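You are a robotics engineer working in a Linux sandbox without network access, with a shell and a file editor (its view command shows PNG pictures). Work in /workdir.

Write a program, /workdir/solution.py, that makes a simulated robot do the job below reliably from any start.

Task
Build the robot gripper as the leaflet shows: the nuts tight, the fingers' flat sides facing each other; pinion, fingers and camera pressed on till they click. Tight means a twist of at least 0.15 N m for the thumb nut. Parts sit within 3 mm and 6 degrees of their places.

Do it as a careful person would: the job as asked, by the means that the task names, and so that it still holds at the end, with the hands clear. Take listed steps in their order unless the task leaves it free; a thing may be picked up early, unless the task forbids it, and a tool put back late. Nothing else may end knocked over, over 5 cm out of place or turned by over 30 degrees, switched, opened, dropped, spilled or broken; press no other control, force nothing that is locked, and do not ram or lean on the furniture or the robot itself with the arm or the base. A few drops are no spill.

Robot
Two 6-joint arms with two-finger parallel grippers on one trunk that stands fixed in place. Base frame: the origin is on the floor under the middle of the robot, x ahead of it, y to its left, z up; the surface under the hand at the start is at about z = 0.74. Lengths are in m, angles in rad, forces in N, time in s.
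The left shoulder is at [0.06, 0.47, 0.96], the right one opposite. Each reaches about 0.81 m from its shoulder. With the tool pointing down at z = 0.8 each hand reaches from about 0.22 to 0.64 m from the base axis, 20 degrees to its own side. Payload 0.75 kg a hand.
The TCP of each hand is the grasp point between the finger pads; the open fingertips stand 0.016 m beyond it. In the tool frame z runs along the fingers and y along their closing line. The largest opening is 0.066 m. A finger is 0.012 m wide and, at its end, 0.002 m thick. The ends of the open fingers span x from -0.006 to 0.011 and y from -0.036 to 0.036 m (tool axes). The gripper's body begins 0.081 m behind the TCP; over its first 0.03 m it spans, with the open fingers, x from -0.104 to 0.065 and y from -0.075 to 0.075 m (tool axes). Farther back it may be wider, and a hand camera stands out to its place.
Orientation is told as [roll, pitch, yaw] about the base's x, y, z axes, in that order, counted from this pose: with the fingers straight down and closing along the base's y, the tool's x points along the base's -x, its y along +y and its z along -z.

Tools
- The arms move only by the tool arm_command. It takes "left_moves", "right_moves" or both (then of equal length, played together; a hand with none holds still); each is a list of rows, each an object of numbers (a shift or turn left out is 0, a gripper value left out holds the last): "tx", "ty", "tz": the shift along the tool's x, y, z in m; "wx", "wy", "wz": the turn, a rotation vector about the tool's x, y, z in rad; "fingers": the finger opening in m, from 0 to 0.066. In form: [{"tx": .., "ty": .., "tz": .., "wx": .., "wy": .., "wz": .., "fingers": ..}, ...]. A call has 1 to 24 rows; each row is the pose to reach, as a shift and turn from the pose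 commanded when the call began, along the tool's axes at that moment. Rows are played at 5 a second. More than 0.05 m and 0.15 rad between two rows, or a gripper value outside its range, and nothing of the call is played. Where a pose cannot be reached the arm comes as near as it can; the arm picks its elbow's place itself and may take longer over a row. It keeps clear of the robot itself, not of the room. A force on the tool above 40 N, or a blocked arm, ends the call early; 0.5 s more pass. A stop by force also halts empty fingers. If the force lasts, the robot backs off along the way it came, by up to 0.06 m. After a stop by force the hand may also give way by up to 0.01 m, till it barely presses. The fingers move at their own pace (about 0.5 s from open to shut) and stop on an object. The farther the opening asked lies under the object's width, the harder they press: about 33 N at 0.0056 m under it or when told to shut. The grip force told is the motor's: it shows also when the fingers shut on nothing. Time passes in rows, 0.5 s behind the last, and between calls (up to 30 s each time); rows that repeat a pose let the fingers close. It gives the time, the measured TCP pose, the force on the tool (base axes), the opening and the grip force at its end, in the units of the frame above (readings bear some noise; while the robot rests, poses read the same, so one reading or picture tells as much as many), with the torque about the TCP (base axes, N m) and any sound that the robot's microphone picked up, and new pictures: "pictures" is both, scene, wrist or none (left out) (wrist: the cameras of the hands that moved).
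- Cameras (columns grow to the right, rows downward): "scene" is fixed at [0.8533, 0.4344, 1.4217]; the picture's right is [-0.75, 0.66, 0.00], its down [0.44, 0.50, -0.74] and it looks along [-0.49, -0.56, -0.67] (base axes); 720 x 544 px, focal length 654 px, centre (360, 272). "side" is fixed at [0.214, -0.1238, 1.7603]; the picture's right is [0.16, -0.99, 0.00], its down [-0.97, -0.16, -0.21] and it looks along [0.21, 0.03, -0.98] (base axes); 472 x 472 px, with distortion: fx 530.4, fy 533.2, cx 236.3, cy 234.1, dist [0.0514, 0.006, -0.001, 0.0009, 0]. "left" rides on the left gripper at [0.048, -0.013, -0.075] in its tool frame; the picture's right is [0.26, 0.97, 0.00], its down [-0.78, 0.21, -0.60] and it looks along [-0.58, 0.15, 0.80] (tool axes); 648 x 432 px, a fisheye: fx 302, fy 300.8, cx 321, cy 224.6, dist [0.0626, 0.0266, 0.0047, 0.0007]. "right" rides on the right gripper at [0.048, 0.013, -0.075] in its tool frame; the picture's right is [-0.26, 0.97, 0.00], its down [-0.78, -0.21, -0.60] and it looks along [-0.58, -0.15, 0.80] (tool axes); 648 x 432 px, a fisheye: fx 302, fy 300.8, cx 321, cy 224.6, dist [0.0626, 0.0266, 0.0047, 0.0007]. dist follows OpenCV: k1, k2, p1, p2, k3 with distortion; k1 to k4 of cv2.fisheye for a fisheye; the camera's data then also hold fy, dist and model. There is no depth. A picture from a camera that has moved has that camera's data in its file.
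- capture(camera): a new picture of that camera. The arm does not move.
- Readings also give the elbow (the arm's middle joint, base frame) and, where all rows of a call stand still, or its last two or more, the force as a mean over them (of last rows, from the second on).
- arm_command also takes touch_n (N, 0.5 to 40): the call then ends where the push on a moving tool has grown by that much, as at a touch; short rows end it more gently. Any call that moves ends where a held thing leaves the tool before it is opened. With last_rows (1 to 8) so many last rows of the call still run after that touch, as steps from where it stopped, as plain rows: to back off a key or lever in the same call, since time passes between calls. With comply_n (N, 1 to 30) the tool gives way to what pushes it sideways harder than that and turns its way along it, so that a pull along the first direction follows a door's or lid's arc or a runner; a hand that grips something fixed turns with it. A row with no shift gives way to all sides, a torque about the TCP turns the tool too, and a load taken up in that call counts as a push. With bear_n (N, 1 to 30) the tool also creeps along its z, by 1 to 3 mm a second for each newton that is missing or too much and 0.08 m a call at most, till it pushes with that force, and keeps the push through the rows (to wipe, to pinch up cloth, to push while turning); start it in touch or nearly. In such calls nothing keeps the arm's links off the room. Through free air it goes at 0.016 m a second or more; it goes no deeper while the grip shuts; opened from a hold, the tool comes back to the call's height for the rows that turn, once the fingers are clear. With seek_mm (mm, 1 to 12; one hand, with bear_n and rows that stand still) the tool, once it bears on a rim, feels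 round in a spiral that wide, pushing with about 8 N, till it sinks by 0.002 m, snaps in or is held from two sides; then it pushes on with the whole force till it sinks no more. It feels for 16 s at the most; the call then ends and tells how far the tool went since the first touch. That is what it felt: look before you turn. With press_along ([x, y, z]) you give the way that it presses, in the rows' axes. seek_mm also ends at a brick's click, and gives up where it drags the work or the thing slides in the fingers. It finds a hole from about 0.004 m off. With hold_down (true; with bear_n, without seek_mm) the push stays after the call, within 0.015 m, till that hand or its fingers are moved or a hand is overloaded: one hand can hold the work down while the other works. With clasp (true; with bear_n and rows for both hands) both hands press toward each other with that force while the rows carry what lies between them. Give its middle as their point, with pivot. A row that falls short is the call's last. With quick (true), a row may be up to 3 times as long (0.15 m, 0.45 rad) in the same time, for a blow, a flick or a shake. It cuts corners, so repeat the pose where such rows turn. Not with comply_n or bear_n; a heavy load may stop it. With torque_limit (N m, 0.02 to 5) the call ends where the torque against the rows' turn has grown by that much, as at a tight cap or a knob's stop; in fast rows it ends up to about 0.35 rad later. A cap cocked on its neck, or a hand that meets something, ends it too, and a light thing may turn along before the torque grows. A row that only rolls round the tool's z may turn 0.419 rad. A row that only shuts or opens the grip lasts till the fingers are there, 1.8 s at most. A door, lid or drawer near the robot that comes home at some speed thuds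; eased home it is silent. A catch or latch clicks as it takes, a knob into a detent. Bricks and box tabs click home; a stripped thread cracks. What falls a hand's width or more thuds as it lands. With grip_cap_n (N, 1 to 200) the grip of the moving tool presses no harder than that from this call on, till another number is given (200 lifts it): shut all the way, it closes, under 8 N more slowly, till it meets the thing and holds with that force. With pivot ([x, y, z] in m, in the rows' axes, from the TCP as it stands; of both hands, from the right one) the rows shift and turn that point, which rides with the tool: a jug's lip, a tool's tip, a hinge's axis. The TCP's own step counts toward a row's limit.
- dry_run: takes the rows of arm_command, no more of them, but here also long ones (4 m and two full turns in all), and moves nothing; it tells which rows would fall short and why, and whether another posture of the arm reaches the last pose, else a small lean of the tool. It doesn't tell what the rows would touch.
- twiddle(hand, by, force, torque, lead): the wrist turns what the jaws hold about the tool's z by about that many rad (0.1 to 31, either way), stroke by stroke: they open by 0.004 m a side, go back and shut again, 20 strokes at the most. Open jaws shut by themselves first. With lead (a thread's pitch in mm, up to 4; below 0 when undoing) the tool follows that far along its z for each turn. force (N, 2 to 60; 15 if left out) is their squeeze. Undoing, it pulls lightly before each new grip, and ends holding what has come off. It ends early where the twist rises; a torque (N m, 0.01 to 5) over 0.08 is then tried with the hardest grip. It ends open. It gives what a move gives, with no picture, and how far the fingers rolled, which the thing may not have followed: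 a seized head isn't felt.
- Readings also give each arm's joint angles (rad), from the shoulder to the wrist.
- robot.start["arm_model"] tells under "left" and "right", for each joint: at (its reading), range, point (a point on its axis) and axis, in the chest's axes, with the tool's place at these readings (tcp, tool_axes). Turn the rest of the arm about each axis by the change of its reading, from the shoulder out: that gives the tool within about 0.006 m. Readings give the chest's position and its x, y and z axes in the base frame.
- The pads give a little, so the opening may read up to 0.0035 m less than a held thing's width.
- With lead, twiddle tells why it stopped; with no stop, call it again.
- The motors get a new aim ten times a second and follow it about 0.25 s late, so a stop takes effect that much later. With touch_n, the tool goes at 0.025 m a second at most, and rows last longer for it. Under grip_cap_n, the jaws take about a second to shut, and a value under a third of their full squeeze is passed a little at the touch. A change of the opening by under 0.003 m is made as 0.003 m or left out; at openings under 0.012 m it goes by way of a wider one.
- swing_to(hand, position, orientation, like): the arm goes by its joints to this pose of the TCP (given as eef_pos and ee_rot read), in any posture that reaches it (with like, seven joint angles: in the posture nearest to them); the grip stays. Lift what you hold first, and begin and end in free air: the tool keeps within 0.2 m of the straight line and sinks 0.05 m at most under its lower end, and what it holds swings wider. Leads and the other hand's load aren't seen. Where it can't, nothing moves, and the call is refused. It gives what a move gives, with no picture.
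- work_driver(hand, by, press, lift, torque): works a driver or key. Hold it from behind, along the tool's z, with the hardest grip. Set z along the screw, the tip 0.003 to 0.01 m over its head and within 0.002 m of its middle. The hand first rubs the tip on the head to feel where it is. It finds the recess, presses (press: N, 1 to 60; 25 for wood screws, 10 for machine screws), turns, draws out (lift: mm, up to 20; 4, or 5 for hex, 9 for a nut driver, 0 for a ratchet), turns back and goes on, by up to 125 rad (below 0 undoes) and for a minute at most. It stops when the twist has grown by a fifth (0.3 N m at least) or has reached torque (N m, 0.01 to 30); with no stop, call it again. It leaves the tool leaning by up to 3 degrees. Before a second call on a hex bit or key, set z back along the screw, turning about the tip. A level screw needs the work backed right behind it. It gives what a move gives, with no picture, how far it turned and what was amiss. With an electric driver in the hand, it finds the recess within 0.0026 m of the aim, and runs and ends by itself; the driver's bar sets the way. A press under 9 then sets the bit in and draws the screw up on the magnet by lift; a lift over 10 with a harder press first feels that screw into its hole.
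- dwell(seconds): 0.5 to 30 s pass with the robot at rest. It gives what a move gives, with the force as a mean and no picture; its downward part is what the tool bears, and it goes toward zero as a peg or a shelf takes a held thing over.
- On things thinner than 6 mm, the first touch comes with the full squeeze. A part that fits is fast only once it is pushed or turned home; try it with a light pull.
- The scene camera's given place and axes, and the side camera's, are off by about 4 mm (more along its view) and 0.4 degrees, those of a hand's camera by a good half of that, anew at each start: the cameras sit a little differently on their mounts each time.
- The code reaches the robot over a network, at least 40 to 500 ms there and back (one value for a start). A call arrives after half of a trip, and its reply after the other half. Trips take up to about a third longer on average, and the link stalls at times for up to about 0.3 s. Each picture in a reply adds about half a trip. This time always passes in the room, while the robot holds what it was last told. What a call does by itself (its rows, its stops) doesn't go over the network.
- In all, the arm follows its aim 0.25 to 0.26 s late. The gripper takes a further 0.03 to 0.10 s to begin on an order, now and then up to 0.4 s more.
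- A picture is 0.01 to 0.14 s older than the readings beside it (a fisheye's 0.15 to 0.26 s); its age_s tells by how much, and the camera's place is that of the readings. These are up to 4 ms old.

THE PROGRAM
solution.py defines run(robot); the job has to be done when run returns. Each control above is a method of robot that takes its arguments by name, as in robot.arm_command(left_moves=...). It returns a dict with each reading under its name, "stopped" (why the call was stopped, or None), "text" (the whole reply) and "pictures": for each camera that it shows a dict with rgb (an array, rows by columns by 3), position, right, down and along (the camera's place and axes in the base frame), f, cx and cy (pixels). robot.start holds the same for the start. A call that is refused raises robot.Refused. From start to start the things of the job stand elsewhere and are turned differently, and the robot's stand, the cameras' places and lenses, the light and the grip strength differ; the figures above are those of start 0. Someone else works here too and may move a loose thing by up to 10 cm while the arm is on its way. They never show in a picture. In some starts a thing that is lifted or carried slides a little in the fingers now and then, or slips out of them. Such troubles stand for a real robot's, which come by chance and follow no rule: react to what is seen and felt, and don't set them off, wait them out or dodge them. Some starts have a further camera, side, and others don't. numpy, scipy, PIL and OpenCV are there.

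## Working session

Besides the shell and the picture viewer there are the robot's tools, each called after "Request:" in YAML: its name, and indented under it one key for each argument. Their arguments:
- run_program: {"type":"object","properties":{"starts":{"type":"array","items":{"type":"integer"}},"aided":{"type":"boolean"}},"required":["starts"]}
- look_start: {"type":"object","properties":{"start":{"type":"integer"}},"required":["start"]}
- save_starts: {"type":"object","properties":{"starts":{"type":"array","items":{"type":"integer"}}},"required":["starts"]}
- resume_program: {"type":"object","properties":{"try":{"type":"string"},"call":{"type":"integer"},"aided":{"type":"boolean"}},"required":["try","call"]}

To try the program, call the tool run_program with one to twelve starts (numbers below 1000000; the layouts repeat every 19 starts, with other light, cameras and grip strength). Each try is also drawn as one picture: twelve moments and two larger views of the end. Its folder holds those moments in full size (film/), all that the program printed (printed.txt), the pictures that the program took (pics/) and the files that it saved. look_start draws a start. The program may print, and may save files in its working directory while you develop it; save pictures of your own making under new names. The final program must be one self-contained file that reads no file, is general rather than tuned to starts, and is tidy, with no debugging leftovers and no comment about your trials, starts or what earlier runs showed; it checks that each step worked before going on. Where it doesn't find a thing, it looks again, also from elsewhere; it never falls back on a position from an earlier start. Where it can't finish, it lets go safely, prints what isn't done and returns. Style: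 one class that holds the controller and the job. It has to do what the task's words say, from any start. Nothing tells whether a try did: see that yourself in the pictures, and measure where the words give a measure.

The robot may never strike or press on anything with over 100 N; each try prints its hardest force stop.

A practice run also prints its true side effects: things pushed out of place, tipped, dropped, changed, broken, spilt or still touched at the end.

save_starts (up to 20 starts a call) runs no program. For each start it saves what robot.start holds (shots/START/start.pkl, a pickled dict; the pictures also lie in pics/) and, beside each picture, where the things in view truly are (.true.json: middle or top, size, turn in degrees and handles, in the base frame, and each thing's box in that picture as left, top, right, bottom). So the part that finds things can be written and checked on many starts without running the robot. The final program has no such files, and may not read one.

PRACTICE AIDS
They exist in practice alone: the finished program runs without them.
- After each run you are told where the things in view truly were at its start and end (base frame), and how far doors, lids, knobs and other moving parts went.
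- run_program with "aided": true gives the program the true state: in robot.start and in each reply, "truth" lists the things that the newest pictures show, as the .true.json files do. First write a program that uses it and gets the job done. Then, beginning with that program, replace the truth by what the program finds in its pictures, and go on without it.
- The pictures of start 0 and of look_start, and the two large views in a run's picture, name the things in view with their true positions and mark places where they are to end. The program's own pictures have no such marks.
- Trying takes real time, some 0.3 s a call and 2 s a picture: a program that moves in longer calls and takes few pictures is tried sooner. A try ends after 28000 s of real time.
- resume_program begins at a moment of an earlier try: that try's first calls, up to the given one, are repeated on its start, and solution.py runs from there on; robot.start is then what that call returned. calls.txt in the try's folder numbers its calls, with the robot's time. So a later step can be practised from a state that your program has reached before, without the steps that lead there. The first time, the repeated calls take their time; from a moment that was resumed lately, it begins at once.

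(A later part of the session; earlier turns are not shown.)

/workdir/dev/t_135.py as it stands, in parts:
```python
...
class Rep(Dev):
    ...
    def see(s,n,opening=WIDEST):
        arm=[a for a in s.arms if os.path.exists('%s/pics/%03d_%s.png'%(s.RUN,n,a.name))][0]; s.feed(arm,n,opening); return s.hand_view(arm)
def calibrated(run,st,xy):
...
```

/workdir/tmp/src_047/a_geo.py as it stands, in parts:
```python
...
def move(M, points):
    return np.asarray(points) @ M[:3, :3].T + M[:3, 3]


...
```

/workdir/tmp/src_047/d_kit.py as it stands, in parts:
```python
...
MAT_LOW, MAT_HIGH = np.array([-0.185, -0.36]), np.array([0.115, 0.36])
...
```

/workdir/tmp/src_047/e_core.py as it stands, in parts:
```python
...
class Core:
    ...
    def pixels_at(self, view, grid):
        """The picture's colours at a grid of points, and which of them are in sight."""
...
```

```bash
cd /workdir && sed -n 150,395p src/e_core.py
```

```text
        return [a + (b - a) * s for s in np.interp(np.cumsum(paces) / paces.sum() * length[-1], length, share)]

    def travel(self, arm, goal, fingers=None, rest=0, **options):
        """Bring the tool to a pose by the lowest way that clears everything."""
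        if not arm.parked:
            self.make_room(arm)
        if not arm.anchored:
            self.anchor(arm)
        things, opening = self.obstacles(), arm.opening if fingers is None else fingers
        ends = [self.clearance(arm, M, opening, things) for M in (arm.tool, goal)]
        for height in (0, 0.015, 0.03, 0.05, 0.07, 0.1, 0.13, 0.17):
            level = min(arm.tool[2, 3], goal[2, 3]) + height
            above = [self.raised(arm, M, max(level - M[2, 3], min(height, 0.03) * (gap < 0.012)))
                     for M, gap in zip((arm.tool, goal), ends)]
            middle = self.sweep(arm, *backward(arm.shoulder, np.array(above)))
            checked = np.vstack([middle, (np.array(middle[1:]) + middle[:-1]) / 2])
            if all(self.clearance(arm, M, opening, things) > 0.011 for M in forward(arm.shoulder, checked)):
                break
        rise, sink = [self.straight(arm, A, B, 0.02) if abs(A[2, 3] - B[2, 3]) > MM else []
                      for A, B in ((arm.tool, above[0]), (above[1], goal))]
        self.follow(arm, rise + middle + sink, rest, fingers=fingers, **options)

    def make_room(self, arm):
        """Park the other arm at its own side."""
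        for other in self.arms:
            if other is not arm and not other.parked:
                self.park(other)

    def park(self, arm):
        arm.parked = True
        self.travel(arm, pose(DOWN, arm.shoulder + (0.26, -0.04 * arm.side, 0.02)))

    def use(self, arm):
        self.make_room(arm)
        arm.parked = False
        return arm

    # ------------------------------------------------------------ what is in the way

    def obstacles(self, without=None):
        things = [(part.kind.shape, part.pose) for part in self.parts if part is not without]
        fixed = (self.base_shape, self.fixtures.rails, self.fixtures.socket, self.fixtures.pegs)
        return things + [(shape, self.base) for shape in fixed if self.base is not None]

    def floor_under(self, points):
        """The height of the mat, or beside it of the table, under points."""
        if self.base is None:
            return np.full(np.shape(points)[:-1], MAT_TOP)
        local = (np.asarray(points)[..., :2] - self.base[:2, 3]) @ self.base[:2, :2]
        on_mat = ((local > MAT_LOW) & (local < MAT_HIGH)).all(-1)
        return self.base[2, 3] - MAT_THICKNESS * ~on_mat

    def room_above_table(self, shape, M):
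        """How far a shape stays from the table and the mat, from the robot's own bench and from the leaflet."""
        points = move(M, shape.corners)
        bench = (points - self.arms[0].shoulder - BENCH_EDGE)[:, ::2].max(1).min()
        if self.base is None:
            return min(bench, points[:, 2].min() - MAT_TOP)
        M = inverse(self.base) @ M
        points = move(M, shape.corners)
        if points[:, 2].min() < 0.02 and ((points[:, :2] < MAT_LOW) | (points[:, :2] > MAT_HIGH)).any():
            points = np.vstack([points, move(M, shape.points)])
        beside = np.maximum(MAT_LOW - points[:, :2], points[:, :2] - MAT_HIGH).max(1)
        ground = np.clip(beside, points[:, 2], points[:, 2] + MAT_THICKNESS)
        return min(bench, ground.min(), before_leaflet(points).min())

    def clearance(self, arm, tool, opening, things, loaded=True, dip=0):
        """The least distance of the hand, and of what it holds, from the table and from these things."""
        bodies = [(JAW, tool @ N) for N in jaw_poses(opening)] + [(PALM, tool)]
        if loaded and arm.load:
            bodies.append((arm.load.kind.shape, tool @ arm.load.hold))
        least = min(0.02, *(self.room_above_table(shape, M) + dip for shape, M in bodies))
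        spheres = np.array([[*move(B, b.middle), b.radius] for b, B in things]).reshape(-1, 4)
        for a, A in bodies:
            middles = (spheres[:, :3] - A[:3, 3]) @ A[:3, :3]
            apart = np.linalg.norm(middles - np.clip(middles, a.low, a.high), axis=1) - spheres[:, 3]
            for k in np.flatnonzero(apart < least):
                least = min(least, distance_between(a, A, *things[k], max(least, MM)))
        return least

    # ------------------------------------------------------------ looking

    def hand_view(self, arm, picture=None):
        """The hand camera's picture, with its true place, its colours balanced and the fingers masked."""
        view = make_view(picture or self.reply['pictures'][arm.name])
        view.arm, view.read, view.opening = arm, arm.read, arm.opening
        self.settle_view(view)
        self.balance(view, arm.gain)
        arm.gain = view.gain
        return view

    def settle_view(self, view):
        arm = view.arm
        view.tool = forward(arm.shoulder, backward(arm.shoulder, view.read) + arm.zero)
        view.camera = view.tool @ arm.mount
        view.covers = [(JAW, inverse(arm.mount) @ N, 0.7 * MM) for N in jaw_poses(view.opening)]

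    def balance(self, view, fallback):
        """Scale the colours so that the mat has its usual one."""
        view.gain = fallback
        if self.base is not None:
            grid = np.stack([*np.meshgrid(*np.linspace(MAT_LOW, MAT_HIGH, 50).T), np.zeros((50, 50))], -1)
            rgb, free = self.pixels_at(view, move(self.base, grid))
            rgb = rgb[free & (rgb.min(-1) > 50) & (rgb[..., 2] > 1.03 * rgb[..., 0]) & (rgb[..., 2] < 2 * rgb[..., 0])]
            if len(rgb) > 30:
                view.gain = MAT_COLOUR / np.median(rgb, axis=0)

    def pixels_at(self, view, grid):
        """The picture's colours at a grid of points, and which of them are in sight."""
        points = move(inverse(view.camera), grid)
        px, free = in_picture(view, points)
        for shape, N, margin in view.covers:
            back = inverse(N)
            free[free] = ~blocked(shape, back[:3, 3], move(back, points[free]), -2 * margin)
        return sample(view.image, px), free

    def look_from(self, arm, tool, **options):
        """A picture from a tool pose; a nearly straight arm is given longer to come to rest."""
        self.travel(self.use(arm), tool, rest=1 if backward(arm.shoulder, tool)[2] > 0.55 else 5, pictures='wrist', **options)
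        return self.hand_view(arm)

    def look_again(self, arm):
        self.work_fingers(arm, None, pictures='wrist')
        return self.hand_view(arm)

    def viewpoints(self, arm, target, distance, ray, leans=(0, 0.2, 0.4, 0.6), sways=(0,)):
        """Reachable tool poses whose camera sees a target along a ray of the tool's axes, with their costs."""
        out = unit((target - arm.shoulder) * (1, 1, 0))
        poses, costs = [], []
        for lean, sway, yaw in itertools.product(leans, sways, np.arange(24) * np.pi / 12):
            R = turn(np.cross(out, UP) * lean + out * sway) @ rot_z(yaw) @ DOWN
            poses.append(pose(R, target - R @ (unit(ray) * distance + arm.mount[:3, 3])))
            costs.append(lean ** 2 + sway ** 2 + 4 * max(0, (R @ unit(ray))[2] + 0.75))
        q = backward(arm.shoulder, np.array(poses))
        costs = costs + strain(arm, q) + 0.1 * np.abs(q - arm.q)[:, 5]
        return [(costs[i], poses[i]) for i in np.argsort(costs) if np.isfinite(costs[i])]

    def is_roomy(self, arm, tool, gap=0.015):
        return self.clearance(arm, tool, WIDEST, self.obstacles()) > gap

    # ------------------------------------------------------------ the base and the arms' true geometry

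    def red_spots(self, view):
        """Places on the table, largest first, where a picture shows enough red to be the base."""
        xs, ys = np.arange(0.2, 0.66, 0.002), np.arange(-0.45, 0.45, 0.002)
        grid = np.stack([*np.meshgrid(xs, ys), np.full((len(ys), len(xs)), MAT_TOP + 0.008)], -1)
        rgb, free = self.pixels_at(view, grid)
        mask = cv2.morphologyEx(((likeness(rgb, 'red') > 0.5) & free).astype(np.uint8), cv2.MORPH_OPEN, np.ones((3, 3)))
        count, _, stats, middles = cv2.connectedComponentsWithStats(mask)
        spots = [(stats[i, 4], np.array([xs[0] + 0.002 * middles[i, 0], ys[0] + 0.002 * middles[i, 1], MAT_TOP]))
                 for i in range(1, count) if stats[i, 4] > 700]
        return [spot for _, spot in sorted(spots, key=lambda item: -item[0])]

    def base_candidates(self):
        """Where the base may be: by the fixed cameras first, then by the hands' from several places."""
        for arm in self.arms:
            self.park(arm)
        for camera in ('scene', 'side'):
            if camera in self.robot.start['pictures']:
                yield from self.red_spots(make_view(self.robot.capture(camera=camera)['pictures'][camera]))[:2]
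        for arm, y in itertools.product(self.arms, (0.1, 0.25)):
            yield from self.red_spots(self.look_from(arm, pose(DOWN, (0.42, y * arm.side, 0.95))))[:2]

    def sight_base(self, view, guess, slack):
        """The base's pose as one picture shows it, searched within some slack of a guess."""
        starts = [guess]
        if slack:
            half = 1.15 * self.base_red.radius
            patch = make_patch(view, view.camera, move(guess, self.base_red.middle), half + slack, int(80 * (1 + slack / half)))
            turns = [guess @ pose(rot_z(a)) for a in np.linspace(-7, 7, 13) * slack]
            starts = [shift(way) @ M for _, M, way in match_outlines(patch, 'red', self.base_red, turns, 80)[:2]]
        sights, spread, fits = [(view, view.camera)], np.repeat([0.003 + slack / 3, 0.01 + slack * 2], 3), []
        for M in starts:
            if slack:
                M = fit([(self.base_red, np.eye(4))], M, sights, spread, (10, 8, 6, 6, 4, 3), 'red').pose
            fits.append(fit([(self.base_shape, np.eye(4))], M, sights, spread, (3, 2, 2, 1.5, 1, 1)))
        return max(fits, key=lambda found: found.support)

    def calibrate(self):
        """Find the base, and from views of it the zeros of both arms' joints and the places of their cameras."""
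        sightings = []
        for spot in self.base_candidates():
            self.base = shift(spot)
            arms = sorted(self.arms, key=lambda arm: np.linalg.norm(arm.shoulder - spot))
            if all(self.calibrate_arm(arm, sightings) for arm in arms):
                return
            self.base, sightings = None, []
        raise Trouble('the base was not found')

    def calibrate_arm(self, arm, sightings):
        views, taken = [], []
        for attempt in range(11):
            first = not any(s.arm is arm for s in sightings)
            target = move(self.base, (-0.008, 0, 0.015))
            choices = self.viewpoints(arm, target, 0.26 if first else 0.21, (-0.2, 0, 1), sways=(0, -0.35, 0.35))
            for i, (cost, M) in enumerate(choices):
                novelty = min([np.abs(backward(arm.shoulder, M) - q)[3:] @ (1, 1, 0.6) for q in taken], default=0)
                choices[i] = (cost - 2 * min(novelty, 1.0), M)
            tool = next(M for _, M in sorted(choices, key=lambda item: item[0])
                        if self.is_roomy(arm, M, 0.019) and M[2, 3] > MAT_TOP + 0.11)
            views.append(self.look_from(arm, tool, fingers=WIDEST))
            taken.append(arm.q)
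            if attempt in (0, 2, 5):
                arm.by_fingers = fit_mount(views, inverse(arm.read) @ place_of(self.reply['pictures'][arm.name]))
                arm.mount = arm.by_fingers.pose
                self.settle_view(views[-1])
            found = self.sight_base(views[-1], self.base, 0.06 if first else 0.015)
            self.note('base', views[-1], found)
            if found.support > 0.35 and found.count > 400:
                sightings.append(Rec(arm=arm, q=arm.q - arm.zero, base=inverse(views[-1].camera) @ found.pose))
                self.solve_geometry(sightings)
            elif attempt >= 2 and first:
                return False
            if sum(s.arm is arm for s in sightings) >= 7:
                break
        return True

    def solve_geometry(self, sightings):
        arms = [arm for arm in self.arms if any(s.arm is arm for s in sightings)]
        origin = self.base[:2, 3].copy()

        def unpack(x):
            base = pose(rot_z(x[3]), np.r_[origin + x[:2], MAT_TOP + x[2]])
            return base, [(arm, x[4 + 12 * k:10 + 12 * k], x[10 + 12 * k:16 + 12 * k]) for k, arm in enumerate(arms)]

        def misfit(x):
            base, unknowns = unpack(x)
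            errors = [x[:4] / (0.02, 0.02, 0.001, 0.05)]
            for arm, zero, mount in unknowns:
                own = [s for s in sightings if s.arm is arm]
                D = inverse(base) @ forward(arm.shoulder, np.array([s.q for s in own]) + zero) @ (
                    arm.by_fingers.pose @ twist(mount)) @ np.array([s.base for s in own])
                errors += [D[:, :3, 3].ravel() / 0.0004, Rotation.from_matrix(D[:, :3, :3]).as_rotvec().ravel() / 0.002,
                           zero / (0.02, 0.01, 0.01, 0.05, 0.05, 0.05), np.linalg.cholesky(arm.by_fingers.known).T @ mount]
            return np.concatenate(errors)

        x = np.concatenate([np.zeros(4)] + [np.r_[arm.zero, np.zeros(6)] for arm in arms])
        x = least_squares(misfit, least_squares(misfit, x, x_scale=0.01).x, loss='soft_l1', f_scale=2, x_scale=0.01).x
        self.base, unknowns = unpack(x)
        for arm, zero, mount in unknowns:
            arm.zero, arm.mount = zero, arm.by_fingers.pose @ twist(mount)
        self.take_readings(self.reply)
        self.note('geometry', x, misfit(x))

    def note(self, *what):
        pass
```

```bash
cd /workdir && cat src/b_vision.py
```

```text
from a_geo import *


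# ---------------------------------------------------------------- pictures

MAT_COLOUR = np.array([150, 180, 205], np.float32)


def make_view(picture):
    """A picture with its lens and place; covers are (shape, pose in the camera's axes, margin) of what hides it."""
    image = cv2.GaussianBlur(np.asarray(picture['rgb']).astype(np.float32), (0, 0), 0.7)
    return Rec(image=image, lens=lens_of(picture), camera=place_of(picture), gain=np.ones(3, np.float32),
               covers=[], arm=None)


def in_picture(view, points):
    """Pixels of points given in the camera's axes, and which of them lie in the picture."""
    px = project(view.lens, points)
    h, w = view.image.shape[:2]
    inside = (points[..., 2] > 0.01) & (px > 3).all(-1) & (px < (w - 4, h - 4)).all(-1)
    if view.lens.fisheye:
        inside &= np.linalg.norm(px - view.lens.c, axis=-1) < 0.54 * w
    return px, inside


def likeness(rgb, colour):
    """From -1 to 1: how well balanced pixels match one of the kit's colours."""
    logs = np.log(rgb + 8)
    u, v, light = logs[..., 0] - logs[..., 1], logs[..., 2] - logs[..., 1], rgb.max(-1)
    tests = {
        'red': lambda: [(u - 0.55) / 0.25, (v + 0.55) / 0.2],
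        'blue': lambda: [(v - 0.4) / 0.12],
        'yellow': lambda: [(-v - 0.9 * u - 0.32) / 0.1, (0.36 - 0.15 * v - u) / 0.08],
        'orange': lambda: [(u - 0.34 + 0.15 * v) / 0.08, (-v - 0.35) / 0.15],
        'black': lambda: [(np.maximum(58, 118 - 190 * np.abs(u - v)) - light) / 15, (0.4 - np.abs(u)) / 0.1],
        'grey': lambda: [(np.clip(300 - 1300 * np.abs(u - v + 0.04), 58, 165) - light) / 15, (0.3 - np.abs(u)) / 0.1],
        'white': lambda: [(light - 90) / 20, (u - v + 0.14) / 0.07, (0.28 - u + v) / 0.07],
        'mat': lambda: [(light - 100) / 20, (v - u - 0.17) / 0.06, (0.55 - v + u) / 0.1],
    }
    return np.clip(np.minimum.reduce(tests[colour]()), -1, 1).astype(np.float32)


def seen_edges(view, shape, M, covers):
    """Indices of the edge points that a view shows of a shape at M; poses are in the camera's axes."""
    eye = inverse(M)[:3, 3]
    d = unit(eye - shape.points)
    f1, f2 = (d * shape.n1).sum(1), (d * shape.n2).sum(1)
    facing = np.where(shape.kind == 1, f1 * f2 < 0, np.maximum(f1, f2) > 0.03)
    i = np.flatnonzero(facing | ~shape.convex & (shape.kind == 0))
    i = i[in_picture(view, move(M, shape.points[i]))[1]]
    for other, N, margin in covers:
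        back = inverse(N)
        i = i[~blocked(other, back[:3, 3], move(back @ M, shape.points[i]), -margin)]
    return i[~blocked(shape, eye, shape.points[i])]


def contour_sides(shape, eye, i):
    """For edge points on a shape's contour the direction out of it, for the others zero."""
    across = unit(np.cross(shape.tangents[i], shape.points[i] - eye))
    hit = [blocked(shape, eye, eye + 3 * (shape.points[i] + s * 0.5 * MM * across - eye), 0) for s in (-1, 1)]
    return across * (hit[0].astype(float) - hit[1])[:, None]


def edge_lines(view, points, tangents):
    """Pixels of edge points (camera's axes), the edges' normals there, and the pixels gained along them per metre."""
    px, J = pixel_jacobian(view.lens, points)
    t = unit(np.einsum('nij,nj->ni', J, tangents))
    normal = np.stack([-t[:, 1], t[:, 0]], -1)
    return px, normal, np.einsum('ni,nij->nj', normal, J)


def edge_offsets(view, px, normal, edge, sigma):
    """For each point the offset of the picture's likeliest edge along its normal, and that edge's strength."""
    reach = np.ceil(2.5 * sigma)
    s = np.arange(-reach - 1, reach + 1.01, 0.5)
    colours = sample(view.image, px[:, None] + normal[:, None] * s[None, :, None]) * view.gain
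    level = colours.mean(-1)[:, 2:-2]
    colours = (colours / 128) ** 1.4 * 91
    slope = colours[:, 2:] - colours[:, :-2]
    total, count = slope.copy(), np.ones(len(px))
    for k in (1, 2):
        same = edge[k:] == edge[:-k]
        total[k:][same] += slope[:-k][same]
        total[:-k][same] += slope[k:][same]
        count[k:] += same
        count[:-k] += same
    g = np.sqrt((total ** 2).sum(-1)) / count[:, None]
    left, mid, right, s = g[:, :-2], g[:, 1:-1], g[:, 2:], s[2:-2]
    strength = mid ** 2 / (mid ** 2 + 0.4 * (level + 10) * (level / 128 + 0.01) ** 0.8)
    merit = np.where((mid >= left) & (mid > right), strength * np.exp(-0.5 * (s / sigma) ** 2), 0)
    rows, best = np.arange(len(px)), merit.argmax(1)
    a, b, c = left[rows, best], mid[rows, best], right[rows, best]
    offset = s[best] + 0.25 * np.clip((c - a) / np.maximum(2 * b - a - c, 1e-6), -1, 1)
    return offset, np.where(merit[rows, best] > 0, strength[rows, best], 0)


def colour_offsets(view, px, outward, colour, sigma):
    """For each contour point the offset outward at which the colour ends, and how sharply it does."""
    reach = int(np.ceil(2 * sigma))
    s = np.arange(-reach - 3, reach + 3.01)
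    like = likeness(sample(view.image, px[:, None] + outward[:, None] * s[None, :, None]) * view.gain, colour)
    step = (like[:, :-5] + like[:, 1:-4] + like[:, 2:-3] - like[:, 3:-2] - like[:, 4:-1] - like[:, 5:]) / 6
    s = s[2:-3] + 0.5
    best = (step * np.exp(-0.25 * (s / sigma) ** 2)).argmax(1)
    return s[best], np.clip(step[np.arange(len(px)), best], 0, 1)


def nudged(M, x, about):
    """A pose shifted by x[:3] and turned by x[3:] about a point."""
    R = turn(x[3:])
    return pose(R, about + x[:3] - R @ about) @ M


def fit(bodies, M, sights, spread, sigmas, colour=None, others=()):
    """Refine the pose M of a rigid group of (shape, pose) on the edges in some (view, camera pose).

    spread: how far M may be off, in shift and turn. sigmas: search widths in pixels, round by round;
    with a colour, those over 2 go by that colour's contour. others: (shape, pose) that may stand in front."""
    start, middle = M, move(bodies[0][1], bodies[0][0].middle)
    prior = np.diag(1 / np.asarray(spread, float) ** 2)
    seen, known, support, count = [], np.zeros((6, 6)), 0.0, 0
    for round_, sigma in enumerate(sigmas):
        if round_ % 3 == 0:
            seen = [piece for view, camera in sights for piece in seen_pieces(bodies, M, view, camera, others, colour)]
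        about = move(M, middle)
        known, pull, support, count = np.zeros((6, 6)), np.zeros(6), 0.0, 0
        for view, camera, points, tangents, edge, outward in seen:
            to_camera = inverse(camera) @ M
            px, normal, gain = edge_lines(view, move(to_camera, points), tangents @ to_camera[:3, :3].T)
            if colour and sigma > 2:
                side = np.sign((gain * (outward @ to_camera[:3, :3].T)).sum(1))
                offset, weight = colour_offsets(view, px, normal * side[:, None], colour, sigma)
                offset, weight = offset * side, weight * side ** 2
            else:
                offset, weight = edge_offsets(view, px, normal, edge, sigma)
            support += (weight * np.exp(-0.5 * (offset / 0.7) ** 2)).sum()
            count += len(px)
            weight = weight / (1 + (offset / (0.6 * sigma)) ** 2) / max(2, sigma) ** 2 * 2
            gain = gain @ camera[:3, :3].T
            J = np.hstack([gain, np.cross(move(M, points) - about, gain)])
            known += J.T @ (J * weight[:, None])
            pull += J.T @ (weight * offset)
        gone = np.r_[about - move(start, middle), turn_vector(M[:3, :3] @ start[:3, :3].T)]
        M = nudged(M, np.linalg.solve(known + prior, pull - prior @ gone), about)
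    return Rec(pose=M, known=known, support=support / (count + 10), count=count)


def seen_pieces(bodies, M, view, camera, others, colour):
    """The edge points that a view shows of each body of a group, in the group's axes."""
    back = inverse(camera)
    placed = [(shape, back @ M @ N, 0.3 * MM) for shape, N in bodies]
    front = view.covers + [(shape, back @ N, MM) for shape, N in others]
    for k, (shape, N) in enumerate(bodies):
        i = seen_edges(view, shape, placed[k][1], front + placed[:k] + placed[k + 1:])
        if len(i):
            outward = contour_sides(shape, inverse(placed[k][1])[:3, 3], i) @ N[:3, :3].T if colour else None
            yield view, camera, move(N, shape.points[i]), shape.tangents[i] @ N[:3, :3].T, shape.edge[i], outward


def paint(canvas, shape, M, focal, value=1, grow=0):
    """Draw the silhouette of a shape at M into the middle of a pinhole picture."""
    points = move(M, shape.corners)
    px = points[:, :2] / np.maximum(points[:, 2:], 0.004) * focal + (len(canvas) - 1) / 2
    px = np.clip(px * 16, -3e5, 3e5).astype(np.int32)
    for solid in shape.slices:
        if points[solid, 2].max() > 0.004:
            hull = cv2.convexHull(px[solid])
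            cv2.fillConvexPoly(canvas, hull, value, cv2.LINE_8, 4)
            if grow:
                cv2.polylines(canvas, [hull], True, value, 2 * grow, cv2.LINE_8, 4)
    return canvas


def make_patch(view, camera, point, half, size, others=()):
    """A square pinhole picture round a point, half metres to each side, with a mask of what is not hidden."""
    target = move(inverse(camera), point)
    along = unit(target)
    right = unit(np.cross([0, 1, 0], along))
    axes = pose(np.stack([right, np.cross(along, right), along], 1))
    focal = (size - 1) / 2 * np.linalg.norm(target) / half
    steps = (np.arange(size) - (size - 1) / 2) / focal
    grid = np.stack([*np.meshgrid(steps, steps), np.ones((size, size))], -1)
    px, inside = in_picture(view, grid @ axes[:3, :3].T)
    hidden = np.zeros((size, size), np.uint8)
    for shape, N, _ in view.covers:
        paint(hidden, shape, inverse(axes) @ N, focal, grow=1)
    for shape, N in others:
        paint(hidden, shape, inverse(camera @ axes) @ N, focal)
    return Rec(rgb=sample(view.image, px) * view.gain, free=inside & (hidden == 0), focal=focal, camera=camera @ axes,
               ways=grid.reshape(-1, 3) @ (camera @ axes)[:3, :3].T)


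def colour_fills(patch, groups, others):
    """For groups of the same shapes at different poses: how many pixels of a patch would show each group
    against a ground of another colour, and by how many more of these have its colours than not."""
    eye, colours = patch.camera[:3, 3], [shape.colours[0] for shape, _ in groups[0]]
    ground = entries(others, eye, patch.ways)
    nearest, distance = ground.argmin(0), ground.min(0)
    telling = np.array([patch.free.ravel() & (np.array([colour not in shape.colours for shape, _ in others])[nearest]
                                              | np.isinf(distance)) for colour in colours])
    likes, counts, sums = np.array([likeness(patch.rgb, colour).ravel() for colour in colours]), [], []
    for group in groups:
        own = entries(group, eye, patch.ways)
        shown = (own == own.min(0)) & (own < distance) & telling
        counts.append(shown.sum())
        sums.append(likes[shown].sum())
    return np.array(counts), np.array(sums)


def stencil(shape, M, focal, size):
    """A shape's silhouette and a narrow band round it."""
    inner = paint(np.zeros((size, size), np.uint8), shape, M, focal)
    inner = cv2.erode(inner, np.ones((2, 2), np.uint8), anchor=(0, 0)) | cv2.erode(inner, np.ones((2, 2), np.uint8))
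    return inner.astype(np.float32), (cv2.dilate(inner, np.ones((7, 7), np.uint8)) - inner).astype(np.float32)


def match_outlines(patch, colour, shape, poses, size):
    """Slide the silhouette of each pose over a patch; gives (contrast, pose turned to its best place)."""
    like = likeness(patch.rgb, colour) * patch.free
    eye, back, found = patch.camera[:3, 3], inverse(patch.camera), []
    for M in poses:
        inner, band = stencil(shape, back @ M, patch.focal, size)
        weights = inner / (inner.sum() + 1) - band / (band.sum() + 1)
        _, best, _, place = cv2.minMaxLoc(cv2.matchTemplate(like, weights, cv2.TM_CCORR))
        off = (np.array(place) - (len(like) - size) / 2) / patch.focal
        middle = move(M, shape.middle)
        ray = patch.camera[:3, :3] @ np.r_[off, 1]
        found.append((best / 2, M, eye + unit(ray) * np.linalg.norm(middle - eye) - middle))
    return sorted(found, key=lambda item: -item[0])


def contrast(view, camera, shape, M, colour, others=()):
    """From -1 to 1, how well a shape at M fills a blot of its colour; and how much of it is in sight."""
    patch = make_patch(view, camera, move(M, shape.middle), 1.25 * shape.radius, 96, others)
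    inner, band = stencil(shape, inverse(patch.camera) @ M, patch.focal, 96)
    like, inner_seen, band_seen = likeness(patch.rgb, colour), inner * patch.free, band * patch.free
    return Rec(inside=(like * inner_seen).sum() / (inner_seen.sum() + 5), seen=inner_seen.sum() / (inner.sum() + 1),
               outside=(like * band_seen).sum() / (band_seen.sum() + 5))
```

```bash
cd /workdir && cat > dev/t_gain.py <<'EOF'
import sys; sys.path.insert(0,'/workdir/dev')
from t_135 import *
os.chdir('/tmp/o135')
c=calibrated('047',135,(0.455,-0.1))
for n in [20,22,25,32,33,35,36,38,42,43,45,46,48,49,51,52,53,54]:
    try: v=c.see(n)
    except Exception as e: print(n,e); continue
    grid = np.stack([*np.meshgrid(*np.linspace(MAT_LOW, MAT_HIGH, 50).T), np.zeros((50, 50))], -1)
    rgb, free = c.pixels_at(v, move(c.base, grid))
    r=rgb[free]
    sel=r[(r.min(-1)>50)&(r[:,2]>1.03*r[:,0])&(r[:,2]<2*r[:,0])]
    print(n,v.arm.name,len(r),np.median(r,0).round(),len(sel),np.median(sel,0).round() if len(sel) else None,v.gain.round(2))
EOF
python dev/t_gain.py; cat src/f_find.py
```

```text
20 list index out of range
22 left 978 [112. 116. 118.] 532 [102. 117. 122.] [1.47 1.54 1.68]
25 left 1218 [109. 120. 123.] 797 [105. 121. 127.] [1.42 1.49 1.62]
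32 left 522 [130. 147. 154.] 422 [130. 148. 154.] [1.16 1.22 1.33]
33 left 622 [121. 135. 139.] 488 [119. 136. 142.] [1.26 1.32 1.45]
35 left 575 [131. 145. 147.] 442 [127. 145. 152.] [1.18 1.24 1.35]
36 left 1001 [126. 140. 145.] 670 [123. 141. 147.] [1.22 1.28 1.4 ]
38 left 1262 [118. 131. 136.] 831 [116. 132. 139.] [1.29 1.36 1.48]
42 right 68 [163. 165. 164.] 4 [ 88.  97. 129.] [1. 1. 1.]
43 right 214 [144. 146. 143.] 6 [ 90.  94. 104.] [1. 1. 1.]
45 right 749 [138. 139. 137.] 8 [85. 89. 94.] [1. 1. 1.]
46 right 797 [156. 157. 155.] 10 [ 94.  99. 108.] [1. 1. 1.]
48 right 1047 [136. 133. 130.] 17 [ 85.  88. 104.] [1. 1. 1.]
49 right 1275 [148. 146. 141.] 2 [ 93.  97. 109.] [1. 1. 1.]
51 right 1028 [150. 147. 142.] 11 [ 93.  96. 111.] [1. 1. 1.]
52 right 583 [128. 120. 117.] 6 [73. 75. 92.] [1. 1. 1.]
53 list index out of range
54 right 547 [149. 149. 145.] 6 [70. 75. 91.] [1. 1. 1.]
from e_core import *


class Finder(Core):

    # ------------------------------------------------------------ finding the loose parts

    def known_things(self, without=None):
        return self.obstacles(without) + [(self.fixtures.flat, self.base)]

    def blots(self, view, colour, masks):
        """Blots of a colour that are not on these things: a point behind each one's middle, its radius and its area."""
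        mask = likeness(view.image[::2, ::2] * view.gain, colour) > 0.2
        cells = np.argwhere(mask)
        eye, ways = view.camera[:3, 3], rays(view.lens, cells[:, ::-1] * 2.0) @ view.camera[:3, :3].T
        lengths = (self.base[2, 3] - eye[2]) / np.minimum(ways[:, 2], -0.05)
        ground = eye + ways * lengths[:, None]
        local = move(inverse(self.base), ground)
        keep = (lengths < 0.45) & ((local[:, :2] > WORK_LOW) & (local[:, :2] < WORK_HIGH)).all(1)
        keep &= (before_leaflet(local) > -0.01) & in_picture(view, move(inverse(view.camera), ground))[1]
        for shape, M in [(shape, view.camera @ N) for shape, N, _ in view.covers] + masks:
            back = inverse(M)
            keep[keep] = ~blocked(shape, move(back, eye), move(back, ground[keep]), -1.5 * MM)
        mask[tuple(cells[~keep].T)] = False
        count, labels = cv2.connectedComponents(cv2.morphologyEx(mask.astype(np.uint8), cv2.MORPH_OPEN, np.ones((2, 2))))
        found = []
        for label in range(1, count):
            own = labels[tuple(cells.T)] == label
            if own.any():
                way, length = unit(ways[own].max(0) + ways[own].min(0)), lengths[own].mean()
                found.append(Rec(view=view, point=eye + way * length, area=own.sum() * (2 * length / view.lens.f[0]) ** 2,
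                                 radius=np.linalg.norm(ways[own] - way, axis=1).max() * length, cost=length / -way[2]))
        return found

    def ground_under(self, kind, points):
        """Under each of some points, the height of what a loose part could rest on."""
        floor, eye = self.floor_under(points), points.mean(0) + 5 * UP
        if kind.name == 'keeper':
            on_rails = (np.abs(move(inverse(self.base), points) - self.fixtures.rails.middle)[:, :2] < 0.044).all(1)
            floor = floor + RAIL_TOP * on_rails
        fixed = [(shape, self.base) for shape in (self.base_red, self.fixtures.rails, self.fixtures.socket)]
        fixed += [(part.kind.shape, part.pose) for part in self.parts if part.step]
        share = entries(fixed, eye, np.c_[points[:, :2], floor] - eye).min(0)
        return eye[2] + (floor - eye[2]) * np.minimum(share, 1)

    def on_ray(self, kind, turns, eye, point):
        """For each of some rotations, the pose of a part that rests on the ground with its middle on a ray."""
        shape, way, poses = kind.shape, (point - eye) / (point - eye)[2], []
        levels = self.base[2, 3] + np.arange(0.1, -0.012, -0.002)
        ground = self.ground_under(kind, eye + way * (levels - eye[2])[:, None])
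        for R in turns:
            height = (R @ shape.middle)[2] - (shape.corners @ R[2]).min()
            floor = ground[np.argmax(np.r_[(levels - height)[:-1] <= ground[:-1], True])]
            poses.append(laid(shape, R, (eye + way * (floor + height - eye[2]))[:2], floor))
        return poses

    def lies_level(self, kind, M):
        """Whether nothing under a part is higher than the ground round its centre, so that it cannot be leaning."""
        around = np.array([X, -X, Y, -Y]) * 0.004
        rim = self.ground_under(kind, (move(M, kind.shape.points[::4])[:, None] + around).reshape(-1, 3))
        return self.ground_under(kind, move(M, kind.centre) + 1.5 * around).min() > rim.max() - 2 * MM

    def masks_for(self, kind, M, others):
        """Of some things, those to be left out of a part's picture; if it lies high up, only those of its colour."""
        low = move(M, kind.shape.corners)[:, 2].min() < self.base[2, 3] + 0.004
        return [(shape, N) for shape, N in others if low or kind.colour in shape.colours]

    def rate(self, view, kind, found, others):
        """How surely a fit shows the part: by the blot that it fills and by the edges that it explains."""
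        seen = contrast(view, view.camera, kind.shape, found.pose, kind.colour, self.masks_for(kind, found.pose, others))
        edges = 0.4 + (found.support - 0.4) * found.count / kind.edge_count
        likely = 0.03 * ((kind.alike[:, :3, 2] @ found.pose[2, :3]).max() > 0.95) - 0.04 * (not at_rest(kind, found.pose))
        return (0.3 * seen.inside - 0.3 * seen.outside + 0.6 * edges) * min(1, 0.3 + seen.seen) + likely

    def identify(self, view, kind, point, slack, ups, others, most=6):
        """The poses, best first, in which a part may lie near a point with one of these directions up."""
        shape, eye, size = kind.shape, view.camera[:3, 3], 40 if kind.shape.radius < 0.03 else 56
        poses = self.on_ray(kind, postures(kind, ups, 12 * int(1.5 + shape.radius / 0.018)), eye, point)
        half = 1.25 * shape.radius
        patch = make_patch(view, view.camera, move(poses[0], shape.middle), half + slack, int(size * (1 + slack / half)),
                           self.masks_for(kind, poses[0], others))
        matches, tried = match_outlines(patch, kind.colour, shape, poses, size), []
        upright = [match for match in matches if match[1][2, 2] > 0.95]
        reverse = [match for match in upright if match[1][:2, 0] @ upright[0][1][:2, 0] < -0.5]
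        for _, M, way in upright[:1] + reverse[:1] + matches:
            rivals = [other for other, _ in tried if np.abs(other[2, :3] - M[2, :3]).max() < 0.01]
            if len(tried) < most and len(rivals) < 2 and all(unlike(kind, M, other) > 0.5 for other, _ in tried):
                tried.append((M, way))
        found = []
        for M, way in tried:
            M, = self.on_ray(kind, [M[:3, :3]], eye, move(M, shape.middle) + way)
            level = ups is kind.rests and self.lies_level(kind, M)
            found.append(self.refit(view, kind, M, LEVEL_SPREAD if level else LEANING_SPREAD, others))
        return sorted(found, key=lambda item: -item.score)

    def refit(self, view, kind, M, spread, others):
        wide = 3.0 + 0.002 * view.lens.f[0] / np.linalg.norm(M[:3, 3] - view.camera[:3, 3])
        found = fit([(kind.shape, np.eye(4))], M, [(view, view.camera)], spread, (wide, 4, 3, 3, 2, 1.5, 1, 1),
                    kind.colour, others)
        return Rec(kind=kind, pose=found.pose, score=self.rate(view, kind, found, others), support=found.support,
                   eye=view.camera[:3, 3], step=None, failures=0, shunned=[], handy=False, sure=0)

    def take_stock(self, views):
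        """Add the loose parts that these views show and that are not known yet: first beside known things, then on them."""
        for on_things, kind in itertools.product((False, True), sorted(self.kit.values(), key=lambda kind: -kind.shape.radius)):
            if not self.lacking(kind):
                continue
            sides = np.sort(kind.shape.high - kind.shape.low)
            usual, doubtful = 0.8 * sides[2] * np.mean(sides[:2]), []
            masks = [(shape, M) for shape, M in self.known_things() if not on_things or kind.colour in shape.colours]
            blots = [blot for view in views for blot in self.blots(view, kind.colour, masks) if 0.2 < blot.area / usual < 4]
            for blot in sorted(blots, key=lambda blot: blot.cost + 0.2 * abs(np.log(blot.area / usual)))[:8 + 4 * kind.count]:
                known = self.known_things()
                explained = any(blocked(shape, move(inverse(M), blot.view.camera[:3, 3]), move(inverse(M), blot.point[None]))[0]
                                for shape, M in known if shape is kind.shape)
                if self.lacking(kind) and not explained:
                    slack = max(0.008, blot.radius - 0.5 * kind.shape.radius)
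                    part = self.identify(blot.view, kind, blot.point, slack, kind.rests, known, 4)[0]
                    self.note('blot', blot, part)
                    if part.score > 0.82:
                        self.admit(part)
                    elif part.score > (0.3 if on_things else 0.5):
                        doubtful.append(part)
            for part in sorted(doubtful, key=lambda part: self.doubt(part) - part.score):
                if on_things or not self.doubt(part):
                    self.admit(part)

    def doubt(self, part):
        """How often a close look found no such part at this place."""
        middle = move(part.pose, part.kind.shape.middle)
        return sum(kind is part.kind and np.linalg.norm(middle - point) < 0.02 for kind, point in self.decoys)

    def lacking(self, kind):
        return kind.count - sum(part.kind is kind for part in self.parts)

    def admit(self, part):
        """Take a part on the list, unless all of its kind are there or something else fills its place."""
        shape, middle = part.kind.shape, move(part.pose, part.kind.shape.middle)
        if self.lacking(part.kind) and before_leaflet(move(inverse(self.base), middle)) > -0.005 and all(
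                distance_between(shape, part.pose, other, M) > -4 * MM and np.linalg.norm(middle - move(M, other.middle)) > 0.012
                for other, M in self.obstacles() if other is not self.fixtures.rails and other is not self.fixtures.pegs):
            self.parts.append(part)

    def survey_poses(self, low, high):
        """Few tool poses, each with its arm, from which the hand cameras see all of a rectangle on the table."""
        xs, ys = (np.linspace(a + 0.02, b - 0.02, int((b - a) / 0.025)) for a, b in zip(low, high))
        cells = np.stack([*np.meshgrid(xs, ys), np.zeros((len(ys), len(xs)))], -1).reshape(-1, 3)
        cells = move(self.base, cells[before_leaflet(cells) > 0.01])
        round_ = np.array([(0.025, 0, 0), (-0.025, 0, 0), (0, 0.025, 0), (0, -0.025, 0), (0, 0, 0.03)])
        options = []
        for arm in self.arms:
            for target in cells[self.rng.permutation(len(cells))[:40]]:
                for cost, tool in self.viewpoints(arm, target, 0.26, (-0.3, 0, 1), (-0.35, 0, 0.35))[:24:4]:
                    if cost < 1 and tool[1, 3] * arm.side > -0.12 and self.clearance(arm, tool, WIDEST, []) > 0.019:
                        seen = Rec(image=np.empty((*arm.picture_size, 0)), lens=arm.lens)
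                        points = move(inverse(tool @ arm.mount), cells[:, None] + round_)
                        free = in_picture(seen, points)[1].all(1)
                        ways = cells - (tool @ arm.mount)[:3, 3]
                        free &= (np.linalg.norm(ways, axis=1) < 0.36) & (unit(ways)[:, 2] < -0.65)
                        for N in jaw_poses(WIDEST):
                            back = inverse(N) @ arm.mount
                            free[free] = ~blocked(JAW, back[:3, 3], move(back, points[free].reshape(-1, 3))).reshape(-1, 5).any(1)
                        options.append((free, cost, arm, tool))
        unseen, chosen = np.ones(len(cells), bool), []
        while options and len(chosen) < 12:
            free, _, arm, tool = max(options, key=lambda o: (o[0] & unseen).sum() * (1 - 0.3 * o[1]))
            if (free & unseen).sum() < 3:
                break
            unseen &= ~free
            chosen.append((arm, tool))
        return sorted(chosen, key=lambda item: (item[0].parked, item[0].side, -abs(item[1][1, 3])))

    def survey(self):
        """Look over the whole work area and find the loose parts anew."""
        views = [self.look_from(arm, tool, fingers=WIDEST) for arm, tool in self.survey_poses(WORK_LOW, WORK_HIGH)]
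        earlier, self.parts = self.parts, [part for part in self.parts if part.step]
        self.note('survey', views)
        self.take_stock(views)
        for part, old in itertools.product(self.parts, earlier):
            if part.kind is old.kind and (np.abs(part.pose - old.pose) < (0.2, 0.2, 0.2, 0.006)).all():
                part.shunned = old.shunned

    def close_view(self, part, earlier):
        """Look at a part from near by, if possible from another side than in some earlier views."""
        shape, choices = part.kind.shape, []
        target = move(part.pose, shape.middle)
        things = [(other, inverse(N)) for other, N in self.obstacles(part)
                  if other is not self.fixtures.rails and depth_in(other, move(inverse(N), target)) < -0.006]
        for arm, distance in itertools.product(self.arms, (0.15, 0.18, 0.22)):
            for cost, M in self.viewpoints(arm, target, distance + 0.6 * shape.radius, (-0.42, 0, 1), (0, 0.25, 0.5))[:40]:
                way = unit(target - (M @ arm.mount)[:3, 3])
                novelty = min([np.linalg.norm(way - unit(target - view.camera[:3, 3])) for view in earlier], default=0)
                choices.append((cost + 5 * distance + 0.3 * arm.parked + 2 * (way[2] + 0.8) ** 2 - 2 * min(novelty, 0.8), arm, M))
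        for _, arm, M in sorted(choices, key=lambda choice: choice[0]):
            eye = (M @ arm.mount)[:3, 3]
            if self.is_roomy(arm, M) and not any(blocked(other, move(back, eye), move(back, target[None]), -0.005)[0]
                                                 for other, back in things):
                return self.look_from(arm, M, fingers=WIDEST)
        raise Trouble(f'there is no view of the {part.kind.name}')

    def inspect(self, part):
        """Make sure of a loose part's pose by close views; tells whether the part is there."""
        kind, views, guesses, others, before = part.kind, [], [], self.obstacles(part), part.pose
        for _ in range(3):
            view, point = self.close_view(part, views), move(part.pose, kind.shape.middle)
            found = self.identify(view, kind, point, 0.01 + 0.3 * kind.shape.radius, kind.rests, others)
            if 0.3 < found[0].score < 0.85:
                point = move(found[0].pose, kind.shape.middle)
                found += self.identify(view, kind, point, 0.3 * kind.shape.radius, kind.leans, others)
                found.append(self.refit(view, kind, part.pose, LEANING_SPREAD, others))
                found.sort(key=lambda guess: -guess.score)
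            if found[0].score < 0.4 and not views:
                return False
            spread = (0.004, 0.004, 0.004, 0.06, 0.06, 0.06)
            guesses = [seen + [self.refit(view, kind, seen[0].pose, spread, others)] for seen in guesses[:3]]
            guesses += [[guess] + [self.refit(old, kind, guess.pose, spread, others) for old in views] for guess in found[:3]]
            views.append(view)
            guesses.sort(key=lambda seen: -sum(guess.score for guess in seen))
            scores = [np.mean([guess.score for guess in seen]) for seen in guesses]
            part.pose, part.score = self.merged(guesses[0]), scores[0]
            rival = max([score for score, seen in zip(scores, guesses) if unlike(kind, seen[0].pose, part.pose) > 0.5], default=0)
            self.note('inspect', view, part, rival)
            plain = part.pose[2, 2] > 0.95 and part.score > 0.82 and at_rest(kind, part.pose) and self.lies_level(kind, part.pose)
            if (plain or len(views) > 1) and part.score > 0.7 and part.score > rival + 0.04:
                break
        if part.score > 0.55 and kind.name == 'pad':
            part.sure *= (before[:3, 2] @ part.pose[:3, 2]) ** 3
            self.find_open_end(part, views)
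        return part.score > 0.55

    def find_open_end(self, pad, views):
        """Turn a pad's pose end for end if its hole, a dark patch in one end face, is at the other end; tells whether it was."""
        shape, evidence = pad.kind.shape, pad.sure
        strips = [np.stack([*np.meshgrid(np.linspace(*xs, 7), ys), np.zeros((2, 7))], -1) * MM
                  for xs, ys in (((-4, 4), (-0.8, 0.8)), ((-6, 6), (3.9, 4.3)), ((-6, 6), (-4.3, -3.9)),
                                 ((6.6, 7.4), (-1.5, 1.5)), ((-7.4, -6.6), (-1.5, 1.5)))]
        for view in views:
            M = inverse(view.camera) @ self.refit(view, pad.kind, pad.pose, np.repeat([0.003, 0.05], 3), self.obstacles(pad)).pose
            facing = unit(inverse(M)[:3, 3] - shape.middle)[2]
            end = UP * (shape.high if facing > 0 else shape.low)
            middle, *rim = (sample(view.image, project(view.lens, move(M, strip + end))).mean() + 4 for strip in strips)
            evidence += np.clip(np.log(middle / min(rim)) / 0.12 + 1, -1.5, 1) * facing ** 3
        self.note('open end', pad, evidence, len(views))
        pad.sure = min(abs(evidence), 0.7)
        if evidence < 0:
            pad.pose = pad.pose @ pad.kind.looks_alike[-1]
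        return evidence < 0

    def merged(self, seen):
        """One pose from several sightings, each of them sure across its line of sight and less so along it."""
        kind, best = seen[0].kind, max(seen, key=lambda guess: guess.score)
        R, total, pull = best.pose[:3, :3], np.zeros((3, 3)), np.zeros(3)
        for guess in seen:
            middle = move(guess.pose, kind.shape.middle)
            way = unit(middle - guess.eye)
            weight = (np.eye(3) - 0.92 * np.outer(way, way)) * np.exp(10 * (guess.score - best.score))
            total, pull = total + weight, pull + weight @ middle
        up = R @ kind.ups[np.argmax(kind.ups @ R[2])]
        if up[2] > 0.998 and not kind.round:
            R = turn_onto(up, UP) @ R
        M = pose(R, np.linalg.solve(total, pull) - R @ kind.shape.middle)
        gap = move(M, kind.shape.corners)[:, 2].min() - self.ground_under(kind, move(M, [kind.centre]))[0]
        way = unit(move(M, kind.shape.middle) - best.eye)
        return shift(-way * gap / way[2]) @ M if abs(gap) < 0.004 and self.lies_level(kind, M) else M
```

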